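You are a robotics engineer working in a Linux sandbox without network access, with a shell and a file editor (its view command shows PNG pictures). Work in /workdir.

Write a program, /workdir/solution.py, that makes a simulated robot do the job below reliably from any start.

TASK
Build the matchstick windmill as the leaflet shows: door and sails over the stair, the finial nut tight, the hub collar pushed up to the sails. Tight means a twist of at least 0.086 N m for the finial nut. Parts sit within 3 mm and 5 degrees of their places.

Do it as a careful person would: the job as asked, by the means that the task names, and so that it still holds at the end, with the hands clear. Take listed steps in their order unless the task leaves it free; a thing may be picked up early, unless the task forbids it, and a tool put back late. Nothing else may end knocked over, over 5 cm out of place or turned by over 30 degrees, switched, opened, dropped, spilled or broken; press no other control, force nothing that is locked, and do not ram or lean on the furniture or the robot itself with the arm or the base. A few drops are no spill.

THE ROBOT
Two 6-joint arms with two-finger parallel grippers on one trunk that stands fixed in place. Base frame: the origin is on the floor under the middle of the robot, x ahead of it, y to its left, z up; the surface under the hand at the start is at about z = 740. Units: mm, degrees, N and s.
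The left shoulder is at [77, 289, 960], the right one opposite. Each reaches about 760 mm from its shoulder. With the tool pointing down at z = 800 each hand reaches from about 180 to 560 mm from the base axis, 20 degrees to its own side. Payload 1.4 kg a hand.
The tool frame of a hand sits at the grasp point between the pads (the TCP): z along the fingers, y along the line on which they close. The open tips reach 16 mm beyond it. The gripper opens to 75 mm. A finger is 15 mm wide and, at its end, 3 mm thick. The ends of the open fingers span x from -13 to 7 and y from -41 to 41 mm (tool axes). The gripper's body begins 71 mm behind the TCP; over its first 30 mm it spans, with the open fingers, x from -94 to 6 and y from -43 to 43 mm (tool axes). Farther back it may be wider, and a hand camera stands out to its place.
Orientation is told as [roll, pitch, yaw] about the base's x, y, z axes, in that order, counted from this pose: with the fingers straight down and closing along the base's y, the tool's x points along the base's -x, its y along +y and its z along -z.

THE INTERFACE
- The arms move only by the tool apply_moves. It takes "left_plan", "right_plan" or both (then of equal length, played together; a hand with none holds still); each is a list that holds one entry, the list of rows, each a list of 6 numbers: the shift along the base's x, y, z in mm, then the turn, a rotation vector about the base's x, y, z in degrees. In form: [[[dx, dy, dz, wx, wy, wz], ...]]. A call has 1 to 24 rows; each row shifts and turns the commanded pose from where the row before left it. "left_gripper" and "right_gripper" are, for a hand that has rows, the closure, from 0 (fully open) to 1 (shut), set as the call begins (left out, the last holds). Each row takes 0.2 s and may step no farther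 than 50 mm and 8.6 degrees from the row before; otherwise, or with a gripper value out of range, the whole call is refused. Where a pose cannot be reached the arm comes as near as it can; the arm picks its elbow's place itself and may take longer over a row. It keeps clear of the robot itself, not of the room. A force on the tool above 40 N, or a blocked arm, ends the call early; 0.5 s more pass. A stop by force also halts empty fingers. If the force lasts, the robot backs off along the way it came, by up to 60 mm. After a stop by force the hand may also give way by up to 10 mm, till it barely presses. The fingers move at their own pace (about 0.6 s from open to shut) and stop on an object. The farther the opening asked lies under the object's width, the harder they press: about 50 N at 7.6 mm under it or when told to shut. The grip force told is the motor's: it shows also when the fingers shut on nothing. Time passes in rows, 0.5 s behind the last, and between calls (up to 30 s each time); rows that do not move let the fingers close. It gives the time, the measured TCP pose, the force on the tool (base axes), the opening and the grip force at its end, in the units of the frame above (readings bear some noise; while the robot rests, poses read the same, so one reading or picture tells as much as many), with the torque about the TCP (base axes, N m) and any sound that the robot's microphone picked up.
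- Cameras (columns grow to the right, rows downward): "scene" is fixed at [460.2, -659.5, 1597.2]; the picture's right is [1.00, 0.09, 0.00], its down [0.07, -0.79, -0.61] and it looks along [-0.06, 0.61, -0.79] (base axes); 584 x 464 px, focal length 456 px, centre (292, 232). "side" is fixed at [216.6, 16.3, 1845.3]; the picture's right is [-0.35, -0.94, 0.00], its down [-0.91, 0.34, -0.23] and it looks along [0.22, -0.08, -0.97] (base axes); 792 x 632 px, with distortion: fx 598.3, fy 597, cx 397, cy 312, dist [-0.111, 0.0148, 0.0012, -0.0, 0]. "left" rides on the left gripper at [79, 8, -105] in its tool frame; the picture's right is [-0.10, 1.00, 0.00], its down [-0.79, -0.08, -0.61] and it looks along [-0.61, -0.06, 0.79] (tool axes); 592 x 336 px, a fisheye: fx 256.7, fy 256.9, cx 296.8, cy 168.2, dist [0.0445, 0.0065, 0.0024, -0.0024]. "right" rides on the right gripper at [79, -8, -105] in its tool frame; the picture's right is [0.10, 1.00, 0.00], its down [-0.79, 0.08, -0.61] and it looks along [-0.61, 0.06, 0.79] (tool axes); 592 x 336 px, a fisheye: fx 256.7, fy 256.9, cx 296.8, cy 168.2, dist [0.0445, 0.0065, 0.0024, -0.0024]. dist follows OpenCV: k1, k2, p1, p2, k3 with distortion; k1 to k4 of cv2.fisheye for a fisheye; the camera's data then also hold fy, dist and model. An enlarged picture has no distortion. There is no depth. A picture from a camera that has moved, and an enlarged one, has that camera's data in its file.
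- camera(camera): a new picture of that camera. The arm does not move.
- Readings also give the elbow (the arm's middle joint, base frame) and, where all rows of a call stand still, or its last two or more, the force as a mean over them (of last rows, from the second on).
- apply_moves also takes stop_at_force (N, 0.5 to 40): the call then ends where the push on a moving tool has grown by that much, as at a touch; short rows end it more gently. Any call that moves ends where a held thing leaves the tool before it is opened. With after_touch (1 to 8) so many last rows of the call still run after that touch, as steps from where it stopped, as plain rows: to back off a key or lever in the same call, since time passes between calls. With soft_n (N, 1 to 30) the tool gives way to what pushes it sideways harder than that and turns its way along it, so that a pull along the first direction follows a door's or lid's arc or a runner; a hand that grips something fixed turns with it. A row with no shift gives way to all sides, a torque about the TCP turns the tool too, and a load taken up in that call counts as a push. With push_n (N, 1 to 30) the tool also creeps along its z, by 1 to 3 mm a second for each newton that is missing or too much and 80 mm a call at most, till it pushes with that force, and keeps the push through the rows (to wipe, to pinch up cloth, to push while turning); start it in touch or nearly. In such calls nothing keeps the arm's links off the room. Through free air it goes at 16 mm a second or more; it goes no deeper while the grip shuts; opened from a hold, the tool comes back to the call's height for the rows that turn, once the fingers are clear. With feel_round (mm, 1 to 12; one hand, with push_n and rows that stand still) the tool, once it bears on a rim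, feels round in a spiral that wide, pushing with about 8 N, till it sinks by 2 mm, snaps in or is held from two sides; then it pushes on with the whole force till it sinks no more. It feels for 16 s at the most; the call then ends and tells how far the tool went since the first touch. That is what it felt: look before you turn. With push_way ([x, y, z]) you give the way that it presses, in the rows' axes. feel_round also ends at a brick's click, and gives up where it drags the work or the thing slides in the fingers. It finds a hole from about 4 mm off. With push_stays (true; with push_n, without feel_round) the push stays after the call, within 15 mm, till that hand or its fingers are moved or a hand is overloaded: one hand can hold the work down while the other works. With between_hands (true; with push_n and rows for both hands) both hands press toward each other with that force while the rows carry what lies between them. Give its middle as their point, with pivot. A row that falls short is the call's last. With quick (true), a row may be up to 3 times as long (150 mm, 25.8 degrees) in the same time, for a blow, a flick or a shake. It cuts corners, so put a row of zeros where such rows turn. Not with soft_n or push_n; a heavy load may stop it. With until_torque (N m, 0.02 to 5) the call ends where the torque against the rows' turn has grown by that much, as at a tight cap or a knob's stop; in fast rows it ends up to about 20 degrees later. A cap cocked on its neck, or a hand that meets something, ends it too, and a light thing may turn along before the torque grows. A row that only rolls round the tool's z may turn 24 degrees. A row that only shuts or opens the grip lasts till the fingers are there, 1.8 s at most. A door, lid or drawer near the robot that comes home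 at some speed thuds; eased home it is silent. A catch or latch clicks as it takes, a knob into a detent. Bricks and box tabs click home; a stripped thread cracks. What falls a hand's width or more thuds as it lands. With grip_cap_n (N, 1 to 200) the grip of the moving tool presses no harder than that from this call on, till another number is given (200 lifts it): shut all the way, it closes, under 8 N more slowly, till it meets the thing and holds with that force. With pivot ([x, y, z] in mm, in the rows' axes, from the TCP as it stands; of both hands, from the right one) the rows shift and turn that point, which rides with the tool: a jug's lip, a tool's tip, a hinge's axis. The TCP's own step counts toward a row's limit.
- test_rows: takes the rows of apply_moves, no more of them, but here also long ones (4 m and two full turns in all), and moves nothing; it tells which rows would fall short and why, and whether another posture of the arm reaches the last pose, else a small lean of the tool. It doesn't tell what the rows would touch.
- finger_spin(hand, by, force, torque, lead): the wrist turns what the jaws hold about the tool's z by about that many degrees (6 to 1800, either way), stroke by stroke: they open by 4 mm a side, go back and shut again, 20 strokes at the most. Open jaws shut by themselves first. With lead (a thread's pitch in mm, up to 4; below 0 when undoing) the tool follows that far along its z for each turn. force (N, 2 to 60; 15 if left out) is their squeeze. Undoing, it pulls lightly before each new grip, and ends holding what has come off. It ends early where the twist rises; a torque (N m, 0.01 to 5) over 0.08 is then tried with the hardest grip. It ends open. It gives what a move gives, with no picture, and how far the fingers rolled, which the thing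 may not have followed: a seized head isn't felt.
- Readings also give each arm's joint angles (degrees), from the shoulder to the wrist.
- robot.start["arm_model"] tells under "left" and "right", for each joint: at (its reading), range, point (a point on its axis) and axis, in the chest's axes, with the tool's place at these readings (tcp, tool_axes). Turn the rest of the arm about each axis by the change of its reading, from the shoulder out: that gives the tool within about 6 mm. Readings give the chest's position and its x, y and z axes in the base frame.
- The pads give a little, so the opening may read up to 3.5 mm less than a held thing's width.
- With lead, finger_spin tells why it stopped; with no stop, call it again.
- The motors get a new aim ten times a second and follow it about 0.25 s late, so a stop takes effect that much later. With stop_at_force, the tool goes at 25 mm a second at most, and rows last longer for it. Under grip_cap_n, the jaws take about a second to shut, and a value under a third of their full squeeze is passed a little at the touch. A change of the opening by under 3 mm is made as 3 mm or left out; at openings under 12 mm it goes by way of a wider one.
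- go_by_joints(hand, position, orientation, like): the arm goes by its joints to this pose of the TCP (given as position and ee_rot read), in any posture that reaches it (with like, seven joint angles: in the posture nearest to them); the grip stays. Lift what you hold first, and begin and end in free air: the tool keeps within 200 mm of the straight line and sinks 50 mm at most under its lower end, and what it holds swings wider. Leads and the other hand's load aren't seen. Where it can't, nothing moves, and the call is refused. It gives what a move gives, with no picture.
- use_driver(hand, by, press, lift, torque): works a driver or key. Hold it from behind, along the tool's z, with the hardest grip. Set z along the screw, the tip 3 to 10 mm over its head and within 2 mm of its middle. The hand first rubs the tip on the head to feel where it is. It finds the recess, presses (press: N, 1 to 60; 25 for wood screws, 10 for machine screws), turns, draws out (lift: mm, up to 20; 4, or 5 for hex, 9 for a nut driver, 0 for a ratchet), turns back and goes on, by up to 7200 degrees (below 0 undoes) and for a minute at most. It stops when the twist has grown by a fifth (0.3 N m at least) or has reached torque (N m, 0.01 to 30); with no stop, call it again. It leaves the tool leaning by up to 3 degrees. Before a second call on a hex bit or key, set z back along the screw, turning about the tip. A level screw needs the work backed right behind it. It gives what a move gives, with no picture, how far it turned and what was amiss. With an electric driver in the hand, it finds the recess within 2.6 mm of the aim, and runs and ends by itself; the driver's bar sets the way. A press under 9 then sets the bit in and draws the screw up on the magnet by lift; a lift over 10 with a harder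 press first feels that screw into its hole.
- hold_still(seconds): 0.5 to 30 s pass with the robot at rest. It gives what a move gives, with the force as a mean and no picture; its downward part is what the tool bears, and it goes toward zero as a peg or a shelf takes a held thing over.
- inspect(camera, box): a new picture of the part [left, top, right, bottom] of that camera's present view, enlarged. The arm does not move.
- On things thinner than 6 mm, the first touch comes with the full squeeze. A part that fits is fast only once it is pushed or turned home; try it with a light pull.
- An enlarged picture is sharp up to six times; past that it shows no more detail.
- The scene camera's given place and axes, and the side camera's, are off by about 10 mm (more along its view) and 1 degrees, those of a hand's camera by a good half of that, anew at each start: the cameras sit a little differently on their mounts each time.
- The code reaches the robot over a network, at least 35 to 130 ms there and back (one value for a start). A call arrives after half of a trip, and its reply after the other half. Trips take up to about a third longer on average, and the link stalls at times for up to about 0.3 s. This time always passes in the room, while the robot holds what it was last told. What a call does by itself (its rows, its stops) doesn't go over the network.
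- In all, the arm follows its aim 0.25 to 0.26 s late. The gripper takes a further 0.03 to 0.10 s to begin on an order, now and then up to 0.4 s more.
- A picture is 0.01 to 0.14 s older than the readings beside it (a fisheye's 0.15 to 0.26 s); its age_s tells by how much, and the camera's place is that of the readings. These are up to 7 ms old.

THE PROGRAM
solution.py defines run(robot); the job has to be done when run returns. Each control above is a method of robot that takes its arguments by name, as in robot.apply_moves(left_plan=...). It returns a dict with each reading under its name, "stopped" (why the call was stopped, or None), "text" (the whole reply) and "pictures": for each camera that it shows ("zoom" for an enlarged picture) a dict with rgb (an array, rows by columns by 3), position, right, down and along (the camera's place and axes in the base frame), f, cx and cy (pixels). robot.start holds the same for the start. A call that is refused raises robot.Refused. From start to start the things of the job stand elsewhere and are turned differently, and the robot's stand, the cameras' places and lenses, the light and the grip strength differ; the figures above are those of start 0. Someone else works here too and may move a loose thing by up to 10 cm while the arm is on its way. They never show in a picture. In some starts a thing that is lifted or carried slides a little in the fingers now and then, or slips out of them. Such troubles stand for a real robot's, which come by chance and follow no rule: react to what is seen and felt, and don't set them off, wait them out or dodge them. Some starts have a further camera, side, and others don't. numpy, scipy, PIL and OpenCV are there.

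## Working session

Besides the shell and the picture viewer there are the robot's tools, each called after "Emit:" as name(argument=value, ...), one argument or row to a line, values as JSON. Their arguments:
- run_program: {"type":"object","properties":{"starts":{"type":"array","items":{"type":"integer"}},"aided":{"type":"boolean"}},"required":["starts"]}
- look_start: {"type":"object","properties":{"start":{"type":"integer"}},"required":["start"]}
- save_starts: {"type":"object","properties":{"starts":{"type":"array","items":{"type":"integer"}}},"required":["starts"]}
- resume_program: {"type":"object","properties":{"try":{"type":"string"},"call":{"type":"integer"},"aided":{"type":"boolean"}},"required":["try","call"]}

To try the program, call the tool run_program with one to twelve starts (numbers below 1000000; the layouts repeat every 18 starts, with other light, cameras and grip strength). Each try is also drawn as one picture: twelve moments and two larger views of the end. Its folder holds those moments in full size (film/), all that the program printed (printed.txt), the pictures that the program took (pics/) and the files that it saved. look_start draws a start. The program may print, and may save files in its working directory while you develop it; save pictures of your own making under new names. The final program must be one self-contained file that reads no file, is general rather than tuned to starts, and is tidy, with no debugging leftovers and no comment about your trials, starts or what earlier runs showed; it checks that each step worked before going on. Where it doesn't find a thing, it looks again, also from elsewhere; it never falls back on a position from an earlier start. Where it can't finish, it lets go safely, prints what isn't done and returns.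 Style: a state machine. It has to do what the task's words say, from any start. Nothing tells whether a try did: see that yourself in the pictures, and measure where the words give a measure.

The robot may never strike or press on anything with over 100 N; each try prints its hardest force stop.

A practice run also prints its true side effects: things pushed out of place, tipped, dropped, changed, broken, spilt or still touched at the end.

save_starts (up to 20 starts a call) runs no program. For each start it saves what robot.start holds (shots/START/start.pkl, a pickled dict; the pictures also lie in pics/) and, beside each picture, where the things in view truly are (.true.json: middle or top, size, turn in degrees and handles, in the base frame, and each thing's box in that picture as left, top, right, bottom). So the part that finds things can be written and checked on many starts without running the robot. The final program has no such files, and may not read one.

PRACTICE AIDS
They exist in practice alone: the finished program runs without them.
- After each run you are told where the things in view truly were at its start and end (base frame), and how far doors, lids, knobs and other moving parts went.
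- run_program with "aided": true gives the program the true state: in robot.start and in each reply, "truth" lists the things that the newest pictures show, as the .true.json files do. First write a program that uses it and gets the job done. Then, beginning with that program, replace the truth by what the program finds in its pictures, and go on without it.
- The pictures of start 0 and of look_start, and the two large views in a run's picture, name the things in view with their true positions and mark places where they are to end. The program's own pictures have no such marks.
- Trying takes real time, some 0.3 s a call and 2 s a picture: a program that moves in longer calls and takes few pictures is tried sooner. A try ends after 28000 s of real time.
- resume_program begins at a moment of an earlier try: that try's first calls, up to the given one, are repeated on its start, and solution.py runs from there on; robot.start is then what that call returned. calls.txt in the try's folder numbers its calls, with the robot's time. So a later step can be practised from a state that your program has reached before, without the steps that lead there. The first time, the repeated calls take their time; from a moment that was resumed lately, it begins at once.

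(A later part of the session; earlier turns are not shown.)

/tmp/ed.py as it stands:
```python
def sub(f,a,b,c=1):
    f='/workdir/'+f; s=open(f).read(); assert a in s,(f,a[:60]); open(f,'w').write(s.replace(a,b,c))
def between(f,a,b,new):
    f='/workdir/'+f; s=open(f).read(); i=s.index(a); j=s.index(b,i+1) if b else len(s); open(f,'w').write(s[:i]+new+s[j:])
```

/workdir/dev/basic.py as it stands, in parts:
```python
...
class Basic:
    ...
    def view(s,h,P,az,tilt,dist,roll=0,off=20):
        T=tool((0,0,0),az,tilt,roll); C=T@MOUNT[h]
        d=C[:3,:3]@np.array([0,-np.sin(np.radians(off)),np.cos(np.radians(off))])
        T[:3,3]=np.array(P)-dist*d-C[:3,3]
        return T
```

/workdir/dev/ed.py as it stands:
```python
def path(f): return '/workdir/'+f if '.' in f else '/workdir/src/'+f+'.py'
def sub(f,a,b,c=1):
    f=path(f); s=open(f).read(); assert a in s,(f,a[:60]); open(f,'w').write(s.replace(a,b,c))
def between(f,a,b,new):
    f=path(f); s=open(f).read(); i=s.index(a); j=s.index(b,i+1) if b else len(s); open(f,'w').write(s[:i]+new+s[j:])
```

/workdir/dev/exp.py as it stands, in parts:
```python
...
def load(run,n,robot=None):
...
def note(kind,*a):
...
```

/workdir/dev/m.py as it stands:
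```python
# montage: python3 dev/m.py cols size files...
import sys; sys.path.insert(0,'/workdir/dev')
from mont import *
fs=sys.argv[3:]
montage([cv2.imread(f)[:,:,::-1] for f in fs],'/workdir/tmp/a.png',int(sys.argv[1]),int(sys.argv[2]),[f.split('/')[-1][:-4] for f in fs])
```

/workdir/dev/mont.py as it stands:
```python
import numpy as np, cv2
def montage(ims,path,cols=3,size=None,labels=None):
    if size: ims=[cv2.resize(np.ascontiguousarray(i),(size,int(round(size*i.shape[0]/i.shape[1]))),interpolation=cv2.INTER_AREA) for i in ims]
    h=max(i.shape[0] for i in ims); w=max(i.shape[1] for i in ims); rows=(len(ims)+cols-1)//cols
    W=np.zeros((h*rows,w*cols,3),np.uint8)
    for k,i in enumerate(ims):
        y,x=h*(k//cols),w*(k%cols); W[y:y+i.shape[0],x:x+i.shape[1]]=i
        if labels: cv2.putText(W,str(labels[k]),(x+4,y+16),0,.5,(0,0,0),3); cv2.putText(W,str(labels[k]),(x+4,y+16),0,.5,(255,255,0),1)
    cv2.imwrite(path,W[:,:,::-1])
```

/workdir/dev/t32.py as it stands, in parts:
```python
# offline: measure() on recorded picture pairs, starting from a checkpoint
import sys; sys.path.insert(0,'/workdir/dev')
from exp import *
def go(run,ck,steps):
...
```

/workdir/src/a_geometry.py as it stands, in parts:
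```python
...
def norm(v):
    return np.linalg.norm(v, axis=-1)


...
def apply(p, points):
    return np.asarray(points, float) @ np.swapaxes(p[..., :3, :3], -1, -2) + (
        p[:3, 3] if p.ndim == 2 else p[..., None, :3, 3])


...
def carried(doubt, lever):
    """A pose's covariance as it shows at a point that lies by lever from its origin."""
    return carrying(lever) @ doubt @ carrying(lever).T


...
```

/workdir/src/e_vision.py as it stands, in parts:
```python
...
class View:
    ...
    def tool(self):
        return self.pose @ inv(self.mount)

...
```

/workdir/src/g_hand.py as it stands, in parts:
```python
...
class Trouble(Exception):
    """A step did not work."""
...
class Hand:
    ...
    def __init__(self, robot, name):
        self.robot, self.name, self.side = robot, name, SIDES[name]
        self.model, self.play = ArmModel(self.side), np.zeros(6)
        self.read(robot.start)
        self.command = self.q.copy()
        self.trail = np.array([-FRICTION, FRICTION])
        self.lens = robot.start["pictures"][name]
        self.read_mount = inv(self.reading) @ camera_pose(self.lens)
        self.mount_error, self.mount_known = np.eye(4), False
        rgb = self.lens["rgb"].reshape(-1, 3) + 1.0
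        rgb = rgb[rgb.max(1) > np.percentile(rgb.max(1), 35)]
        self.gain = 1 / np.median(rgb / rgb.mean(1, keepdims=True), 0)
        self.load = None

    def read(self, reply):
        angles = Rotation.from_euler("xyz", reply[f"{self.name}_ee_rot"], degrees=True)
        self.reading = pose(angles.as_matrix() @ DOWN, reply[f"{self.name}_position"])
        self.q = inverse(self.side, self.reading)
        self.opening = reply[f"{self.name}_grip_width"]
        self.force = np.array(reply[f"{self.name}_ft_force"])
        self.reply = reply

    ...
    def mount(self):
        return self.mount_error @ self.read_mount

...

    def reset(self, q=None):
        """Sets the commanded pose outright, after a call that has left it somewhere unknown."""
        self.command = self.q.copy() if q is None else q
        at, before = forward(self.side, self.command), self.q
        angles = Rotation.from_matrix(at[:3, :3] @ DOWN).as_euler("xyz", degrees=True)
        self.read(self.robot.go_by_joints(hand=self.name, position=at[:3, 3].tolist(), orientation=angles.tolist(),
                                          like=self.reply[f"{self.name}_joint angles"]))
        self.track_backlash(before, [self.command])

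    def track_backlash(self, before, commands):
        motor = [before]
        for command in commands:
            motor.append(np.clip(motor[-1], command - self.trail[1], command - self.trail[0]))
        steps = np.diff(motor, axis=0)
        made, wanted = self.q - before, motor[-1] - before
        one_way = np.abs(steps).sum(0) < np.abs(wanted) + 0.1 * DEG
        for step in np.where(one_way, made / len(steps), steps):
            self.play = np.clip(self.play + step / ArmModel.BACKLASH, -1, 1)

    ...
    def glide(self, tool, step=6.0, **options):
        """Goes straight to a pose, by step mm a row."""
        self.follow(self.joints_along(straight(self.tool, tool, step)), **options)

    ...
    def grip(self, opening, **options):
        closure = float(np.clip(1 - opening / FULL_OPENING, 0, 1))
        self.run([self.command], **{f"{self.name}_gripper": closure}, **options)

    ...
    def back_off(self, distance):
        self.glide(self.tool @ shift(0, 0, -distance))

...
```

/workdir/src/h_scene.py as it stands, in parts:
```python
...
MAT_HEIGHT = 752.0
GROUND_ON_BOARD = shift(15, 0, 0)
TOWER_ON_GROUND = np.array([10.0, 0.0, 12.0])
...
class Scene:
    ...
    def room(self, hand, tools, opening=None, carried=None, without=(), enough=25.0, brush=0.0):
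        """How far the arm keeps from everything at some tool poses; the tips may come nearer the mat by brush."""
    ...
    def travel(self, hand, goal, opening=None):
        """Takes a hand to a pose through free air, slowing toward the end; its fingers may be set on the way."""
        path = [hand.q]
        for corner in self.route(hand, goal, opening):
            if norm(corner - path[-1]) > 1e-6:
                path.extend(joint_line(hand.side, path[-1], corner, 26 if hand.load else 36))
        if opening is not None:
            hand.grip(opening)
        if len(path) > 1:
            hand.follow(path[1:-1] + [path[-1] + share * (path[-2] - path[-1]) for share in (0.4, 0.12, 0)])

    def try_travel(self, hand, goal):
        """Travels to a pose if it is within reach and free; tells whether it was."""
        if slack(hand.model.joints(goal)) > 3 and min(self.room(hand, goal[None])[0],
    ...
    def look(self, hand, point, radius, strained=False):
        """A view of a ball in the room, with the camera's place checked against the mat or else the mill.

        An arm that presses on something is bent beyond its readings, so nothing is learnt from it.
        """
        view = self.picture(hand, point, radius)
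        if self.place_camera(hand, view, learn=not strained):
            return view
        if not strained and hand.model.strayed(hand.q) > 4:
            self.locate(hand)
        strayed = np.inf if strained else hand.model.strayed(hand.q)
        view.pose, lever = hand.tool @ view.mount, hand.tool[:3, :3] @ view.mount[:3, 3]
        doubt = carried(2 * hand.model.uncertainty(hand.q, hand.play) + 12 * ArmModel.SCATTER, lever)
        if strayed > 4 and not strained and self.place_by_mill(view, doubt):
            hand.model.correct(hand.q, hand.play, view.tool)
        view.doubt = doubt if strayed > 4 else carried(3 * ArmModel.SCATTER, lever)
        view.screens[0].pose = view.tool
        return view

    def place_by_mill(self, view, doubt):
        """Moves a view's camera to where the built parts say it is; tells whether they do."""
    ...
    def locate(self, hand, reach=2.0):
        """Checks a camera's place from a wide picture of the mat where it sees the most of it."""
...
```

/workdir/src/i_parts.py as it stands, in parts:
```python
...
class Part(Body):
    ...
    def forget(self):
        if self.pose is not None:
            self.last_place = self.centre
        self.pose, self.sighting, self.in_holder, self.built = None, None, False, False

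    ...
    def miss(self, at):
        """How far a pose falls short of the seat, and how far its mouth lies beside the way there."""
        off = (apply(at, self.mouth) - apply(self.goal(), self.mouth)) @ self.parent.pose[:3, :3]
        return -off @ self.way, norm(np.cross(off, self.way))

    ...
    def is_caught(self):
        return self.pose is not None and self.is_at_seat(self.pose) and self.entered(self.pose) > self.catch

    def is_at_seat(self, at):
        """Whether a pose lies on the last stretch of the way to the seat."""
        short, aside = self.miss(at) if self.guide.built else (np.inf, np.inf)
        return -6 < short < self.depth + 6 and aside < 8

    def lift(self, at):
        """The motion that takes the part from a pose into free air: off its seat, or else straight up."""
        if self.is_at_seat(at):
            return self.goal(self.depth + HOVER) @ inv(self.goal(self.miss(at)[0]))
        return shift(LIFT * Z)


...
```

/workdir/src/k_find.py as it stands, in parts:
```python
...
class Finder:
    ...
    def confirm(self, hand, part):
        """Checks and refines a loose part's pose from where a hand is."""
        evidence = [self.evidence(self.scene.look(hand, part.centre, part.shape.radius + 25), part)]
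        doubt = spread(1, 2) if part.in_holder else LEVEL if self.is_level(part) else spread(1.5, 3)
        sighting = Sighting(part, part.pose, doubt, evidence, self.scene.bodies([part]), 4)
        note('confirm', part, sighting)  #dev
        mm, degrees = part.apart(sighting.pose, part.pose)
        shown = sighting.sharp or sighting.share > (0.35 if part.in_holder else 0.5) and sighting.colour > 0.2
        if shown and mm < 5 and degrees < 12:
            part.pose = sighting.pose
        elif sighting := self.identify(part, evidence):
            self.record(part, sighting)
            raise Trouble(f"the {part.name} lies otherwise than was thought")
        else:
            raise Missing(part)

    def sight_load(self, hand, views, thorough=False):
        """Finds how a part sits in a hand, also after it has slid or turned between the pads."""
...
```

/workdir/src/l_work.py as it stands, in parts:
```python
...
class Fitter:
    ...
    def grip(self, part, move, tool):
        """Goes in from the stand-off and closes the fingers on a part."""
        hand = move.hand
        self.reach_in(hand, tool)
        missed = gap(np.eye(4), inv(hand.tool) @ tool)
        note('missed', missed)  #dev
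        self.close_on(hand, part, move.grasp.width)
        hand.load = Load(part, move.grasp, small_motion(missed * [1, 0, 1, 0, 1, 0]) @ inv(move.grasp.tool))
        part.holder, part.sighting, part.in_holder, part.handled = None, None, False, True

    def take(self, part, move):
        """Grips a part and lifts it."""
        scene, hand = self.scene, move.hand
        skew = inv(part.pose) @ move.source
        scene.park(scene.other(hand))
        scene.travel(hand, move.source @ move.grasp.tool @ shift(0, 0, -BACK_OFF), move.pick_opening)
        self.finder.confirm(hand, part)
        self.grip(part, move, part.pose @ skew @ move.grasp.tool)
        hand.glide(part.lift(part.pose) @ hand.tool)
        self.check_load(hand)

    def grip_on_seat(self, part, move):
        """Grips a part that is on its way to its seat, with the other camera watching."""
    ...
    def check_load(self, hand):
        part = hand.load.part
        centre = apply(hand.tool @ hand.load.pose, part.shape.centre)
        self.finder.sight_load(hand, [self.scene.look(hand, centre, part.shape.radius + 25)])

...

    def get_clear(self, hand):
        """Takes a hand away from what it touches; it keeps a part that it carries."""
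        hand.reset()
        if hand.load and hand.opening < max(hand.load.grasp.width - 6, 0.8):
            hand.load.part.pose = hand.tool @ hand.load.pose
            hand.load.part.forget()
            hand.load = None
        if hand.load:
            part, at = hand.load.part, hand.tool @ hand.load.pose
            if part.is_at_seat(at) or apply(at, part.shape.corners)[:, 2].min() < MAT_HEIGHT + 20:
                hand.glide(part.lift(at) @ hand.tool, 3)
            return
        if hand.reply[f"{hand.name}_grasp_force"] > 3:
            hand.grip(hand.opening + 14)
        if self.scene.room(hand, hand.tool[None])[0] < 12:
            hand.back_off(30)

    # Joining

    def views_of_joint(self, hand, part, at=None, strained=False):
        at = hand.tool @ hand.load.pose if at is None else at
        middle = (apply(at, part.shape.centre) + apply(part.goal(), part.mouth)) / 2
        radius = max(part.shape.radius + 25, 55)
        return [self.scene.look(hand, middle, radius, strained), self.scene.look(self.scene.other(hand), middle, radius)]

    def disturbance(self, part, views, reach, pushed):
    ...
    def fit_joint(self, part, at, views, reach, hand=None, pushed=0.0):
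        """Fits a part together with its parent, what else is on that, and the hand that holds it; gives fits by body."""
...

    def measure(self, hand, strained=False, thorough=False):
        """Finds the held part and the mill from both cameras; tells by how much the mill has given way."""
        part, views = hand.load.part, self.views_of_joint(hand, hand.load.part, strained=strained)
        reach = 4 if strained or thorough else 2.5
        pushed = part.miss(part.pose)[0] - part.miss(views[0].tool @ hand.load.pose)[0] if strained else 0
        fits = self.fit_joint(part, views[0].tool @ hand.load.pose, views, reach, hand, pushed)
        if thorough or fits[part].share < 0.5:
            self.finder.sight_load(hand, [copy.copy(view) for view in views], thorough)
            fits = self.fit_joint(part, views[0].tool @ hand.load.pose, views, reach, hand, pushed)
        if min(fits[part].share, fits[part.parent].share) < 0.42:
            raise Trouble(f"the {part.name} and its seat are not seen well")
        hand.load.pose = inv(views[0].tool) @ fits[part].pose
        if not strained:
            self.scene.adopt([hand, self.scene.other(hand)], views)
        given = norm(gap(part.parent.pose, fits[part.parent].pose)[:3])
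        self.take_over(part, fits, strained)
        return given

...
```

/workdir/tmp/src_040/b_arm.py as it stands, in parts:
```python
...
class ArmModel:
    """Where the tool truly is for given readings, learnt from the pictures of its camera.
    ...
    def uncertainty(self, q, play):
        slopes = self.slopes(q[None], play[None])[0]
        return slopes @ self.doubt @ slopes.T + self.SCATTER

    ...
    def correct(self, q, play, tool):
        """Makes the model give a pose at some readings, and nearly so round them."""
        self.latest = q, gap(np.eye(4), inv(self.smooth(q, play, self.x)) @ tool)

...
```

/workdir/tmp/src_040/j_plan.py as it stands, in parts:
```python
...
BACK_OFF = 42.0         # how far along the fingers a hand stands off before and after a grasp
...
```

```bash
cd /workdir; export OMP_NUM_THREADS=1 OPENBLAS_NUM_THREADS=1; cat > tmp/e3.py <<'E'
import sys; sys.path.insert(0,'/workdir/dev')
from ed import *
between('h_scene','''        if not strained and hand.model.strayed(hand.q) > 4:''','''        view.screens[0].pose = view.tool
        return view''','''        if not strained and hand.model.strayed(hand.q) > NEW_POSTURE:
            self.locate(hand)
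        strayed = np.inf if strained else hand.model.strayed(hand.q)
        view.pose, lever = hand.tool @ view.mount, hand.tool[:3, :3] @ view.mount[:3, 3]
        doubt = (3 + min(strayed, 10)) * ArmModel.SCATTER
        view.doubt = carried(doubt + 2 * (strayed > NEW_POSTURE) * hand.model.uncertainty(hand.q, hand.play), lever)
        if strayed > NEW_POSTURE and not strained and self.place_by_mill(view, view.doubt):
            hand.model.correct(hand.q, hand.play, view.tool)
''')
sub('h_scene','''GROUND_ON_BOARD =''','''NEW_POSTURE = 12.0      # how many degrees the joints may turn before a camera's place has to be found anew
GROUND_ON_BOARD =''')
between('l_work','    def measure(','        hand.load.pose = inv(views[0].tool) @ fits[part].pose','''    def fit_held(self, hand, views, reaches, pushed):
        """Fits a held part at its joint, searching farther if need be; gives the fits and the views that go with them."""
        part, tries = hand.load.part, []
        for reach in reaches:
            own = [copy.copy(view) for view in views]
            tries.append((self.fit_joint(part, own[0].tool @ hand.load.pose, own, reach, hand, pushed), own))
            if min(tries[-1][0][body].share for body in (part, part.parent)) > 0.53:
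                break
        return max(tries, key=lambda option: sum(option[0][body].share for body in (part, part.parent, hand)))

    def measure(self, hand, strained=False, thorough=False):
        """Finds the held part and the mill from both cameras; tells by how much the mill has given way."""
        part, views = hand.load.part, self.views_of_joint(hand, hand.load.part, strained=strained)
        pushed = part.miss(part.pose)[0] - part.miss(views[0].tool @ hand.load.pose)[0] if strained else 0
        fits, views = self.fit_held(hand, views, (4 if strained or thorough else 2.5, 8), pushed)
        if thorough or fits[part].share < 0.5:
            self.finder.sight_load(hand, [copy.copy(view) for view in views], thorough)
            fits, views = self.fit_held(hand, views, (2.5,), pushed)
        if min(fits[part].share, fits[part.parent].share) < 0.42:
            raise Trouble(f"the {part.name} and its seat are not seen well")
''')
sub('l_work','''        note('missed', missed)  #dev
''','''        note('missed', missed)  #dev
        if norm(missed[:3]) > 7:
            hand.back_off(BACK_OFF - norm(missed[:3]))
            raise Trouble(f"something keeps the fingers from the {part.name}")
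''')
between('l_work','    def get_clear','    # Joining','''    def get_clear(self, hand):
        """Takes a hand away from what it touches; it keeps a part unless that is caught on its seat."""
        hand.reset()
        if hand.load and hand.opening < max(hand.load.grasp.width - 6, 0.8):
            hand.load.part.pose = hand.tool @ hand.load.pose
            hand.load.part.forget()
            hand.load = None
        if hand.load and not hand.load.part.is_caught():
            part, at = hand.load.part, hand.tool @ hand.load.pose
            if part.is_at_seat(at) or apply(at, part.shape.corners)[:, 2].min() < MAT_HEIGHT + 20:
                hand.glide(part.lift(at) @ hand.tool, 3)
            return
        if hand.reply[f"{hand.name}_grasp_force"] > 3:
            hand.grip(hand.opening + 12)
        hand.load = None
        if self.scene.room(hand, hand.tool[None])[0] < 12:
            hand.back_off(30)

''')
sub('l_work','''        hand.glide(part.lift(part.pose) @ hand.tool)
        self.check_load(hand)
''','''        hand.glide(part.lift(part.pose) @ hand.tool)
        part.pose = hand.tool @ hand.load.pose
        self.check_load(hand)
''')
between('g_hand','    def reset(','    def track_backlash','''    def reset(self):
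        """Sets the commanded pose outright, after a call that has left it somewhere near the hand."""
        self.command, before = self.q.copy(), self.q
        angles = Rotation.from_matrix(self.reading[:3, :3] @ DOWN).as_euler("xyz", degrees=True)
        try:
            self.read(self.robot.go_by_joints(hand=self.name, position=self.reading[:3, 3].tolist(),
                                              orientation=angles.tolist(), like=self.reply[f"{self.name}_joint angles"]))
            self.in_step = True
        except self.robot.Refused:
            self.in_step = False
        self.track_backlash(before, [self.command])

''')
sub('g_hand','''        self.command = self.q.copy()
        self.trail''','''        self.command, self.in_step = self.q.copy(), True
        self.trail''')
sub('h_scene','''for share in (0.4, 0.12, 0)])
''','''for share in (0.4, 0.12, 0)])
        if not hand.in_step:
            hand.reset()
''')
sub('k_find','''        shown = sighting.sharp or''','''        if self.shown(part, part.pose, evidence)[0] < 0.15:
            return
        shown = sighting.sharp or''')
sub('k_find','''        """Checks and refines a loose part's pose from where a hand is."""''','''        """Checks and refines a loose part's pose from where a hand is, if the camera has a view of it."""''')
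E
python3 tmp/e3.py; grep -n "reset(" src/*.py | cut -c1-100; sed -n '/    def shown/,/    def sight_resting/p' src/k_find.py; grep -n -A6 "^class Missing\|^class NotFound" src/k_find.py;  python3 - <<'E'
import sys; sys.path.insert(0,'/workdir/dev')
from t32 import *
go('040_start19',651,[(654,False),(662,True),(665,True)])
E
```

```text
src/g_hand.py:110:                self.reset()
src/g_hand.py:113:    def reset(self):
src/h_scene.py:152:            hand.reset()
src/l_work.py:91:        hand.reset()
src/m_screw.py:71:            hand.reset()
    def shown(self, part, at, evidence):
        return np.array([e.weigh(part.skin, at[None])[1, 0] for e in evidence])

    def showing(self, part, at, evidence):
        """The few views that show most of a part at a pose."""
        shown = self.shown(part, at, evidence)
        return [evidence[k] for k in np.argsort(-shown)[:5] if shown[k] > 0.3]

    def sight_resting(self, part, at, evidence):
13:class Missing(Trouble):
14-    """A part is not where it was thought to be."""
15-
16-    def __init__(self, part):
17-        super().__init__(f"the {part.name} is not where it was")
18-        part.forget()
19-
--
21:class NotFound(Trouble):
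22-    """A search has not shown a part."""
23-
24-
25-class Evidence:
26-    """For each pixel of a view, how much likelier it shows each material than the empty table."""
27-
654  joint own [1.1 0.2 -0.6|0.1 -1.1 0.0] 0.47 par [-0.6 -0.0 -0.1|0.3 0.2 -0.2] 0.64 hand [0.8 0.1 -0.5|0.1 -0.1 -0.1] 0.63 0.7 0.5
654  joint own [1.2 -0.2 -0.8|0.2 -0.4 0.0] 0.53 par [-0.8 -0.3 -0.4|0.4 0.3 -0.5] 0.66 hand [0.9 -0.2 -0.8|0.1 -0.1 -0.0] 0.63 0.8 0.5
654    -> entered 0.2 aside 2.0 given 1.0  0.9s [ 2.  -0.1 12.8]
662  joint own [-0.4 -1.5 2.0|-0.3 0.6 -0.1] 0.54 par [-0.5 0.1 0.1|-0.4 0.7 0.2] 0.92 hand [-0.6 -1.3 1.4|-0.3 0.3 -0.1] 0.64 0.9 0.7
662    -> entered -0.7 aside 3.6 given 0.5  0.5s [-3.  -2.  13.7]
665  joint own [-1.8 -1.3 0.3|-0.2 -0.3 0.2] 0.45 par [-0.8 -0.3 -0.2|-0.3 0.1 -0.3] 0.92 hand [-1.4 -1.2 0.3|-0.1 0.2 0.1] 0.64 1.0 0.7
665  joint own [-1.8 -1.5 0.1|-0.3 -0.3 0.1] 0.45 par [-0.8 -0.5 -0.3|-0.4 0.1 -0.3] 0.92 hand [-1.5 -1.4 0.2|-0.2 0.2 0.1] 0.68 0.9 0.7
665  load [-0.2 -0.2 -0.3|-0.1 -0.5 0.1] s0.64 c2.2 n1 cam 0.00/0 0.81/124
665  joint own [0.1 0.1 0.2|-0.1 -0.2 0.1] 0.46 par [-0.7 -0.2 -0.1|-0.3 0.1 -0.3] 0.92 hand [-1.4 -1.2 0.3|-0.2 0.3 0.0] 0.63 0.9 0.7
665    -> entered -1.1 aside 5.1 given 0.8  1.4s [ 5.  -1.2 14.1]
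```

```bash
cd /workdir; export OMP_NUM_THREADS=1 OPENBLAS_NUM_THREADS=1; python3 dev/m.py 3 520 tmp/o/0665_joint1* tmp/o/0568_joint1* runs/040_start18/o/0545_seen* runs/040_start18/o/0542_seen* tmp/o/1174_joint1* tmp/o/1054_joint0*
```

```text
(no output)
```

View /workdir/tmp/a.png

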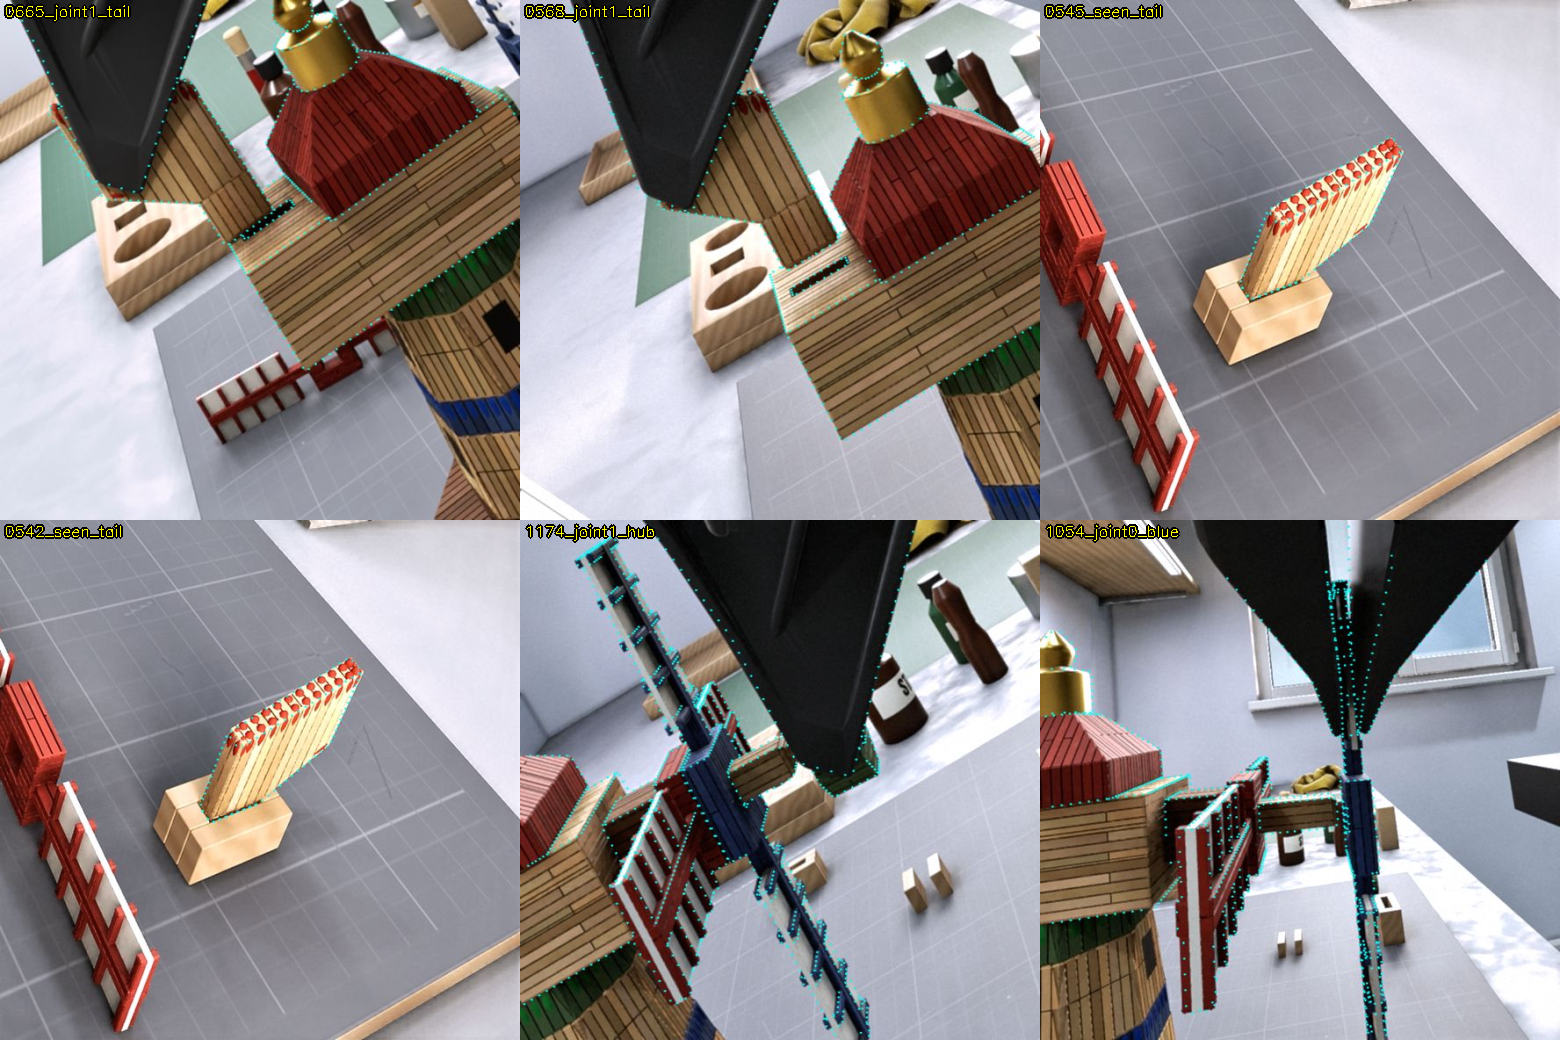

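```bash
cd /workdir && wc -l src/*.py && ls runs | tail -12 && cat solution.py
```

```text
   121 src/a_geometry.py
   176 src/b_arm.py
   137 src/c_shapes.py
   116 src/d_kit.py
   372 src/e_vision.py
   102 src/f_space.py
   225 src/g_hand.py
   393 src/h_scene.py
   250 src/i_parts.py
   211 src/j_plan.py
   375 src/k_find.py
   260 src/l_work.py
   176 src/m_screw.py
   213 src/n_job.py
  3127 total
039_start20
039_start21
039_start26
039_start28
039_start32
039_start35
040_start18
040_start19
040_start22
040_start23
040_start24
040_start27
import sys; sys.path.insert(0,'/workdir/dev')
from exp import *
def run(robot): drive(robot,stop=lambda j,n: n=='recover' and len(G.ev)>8)
```

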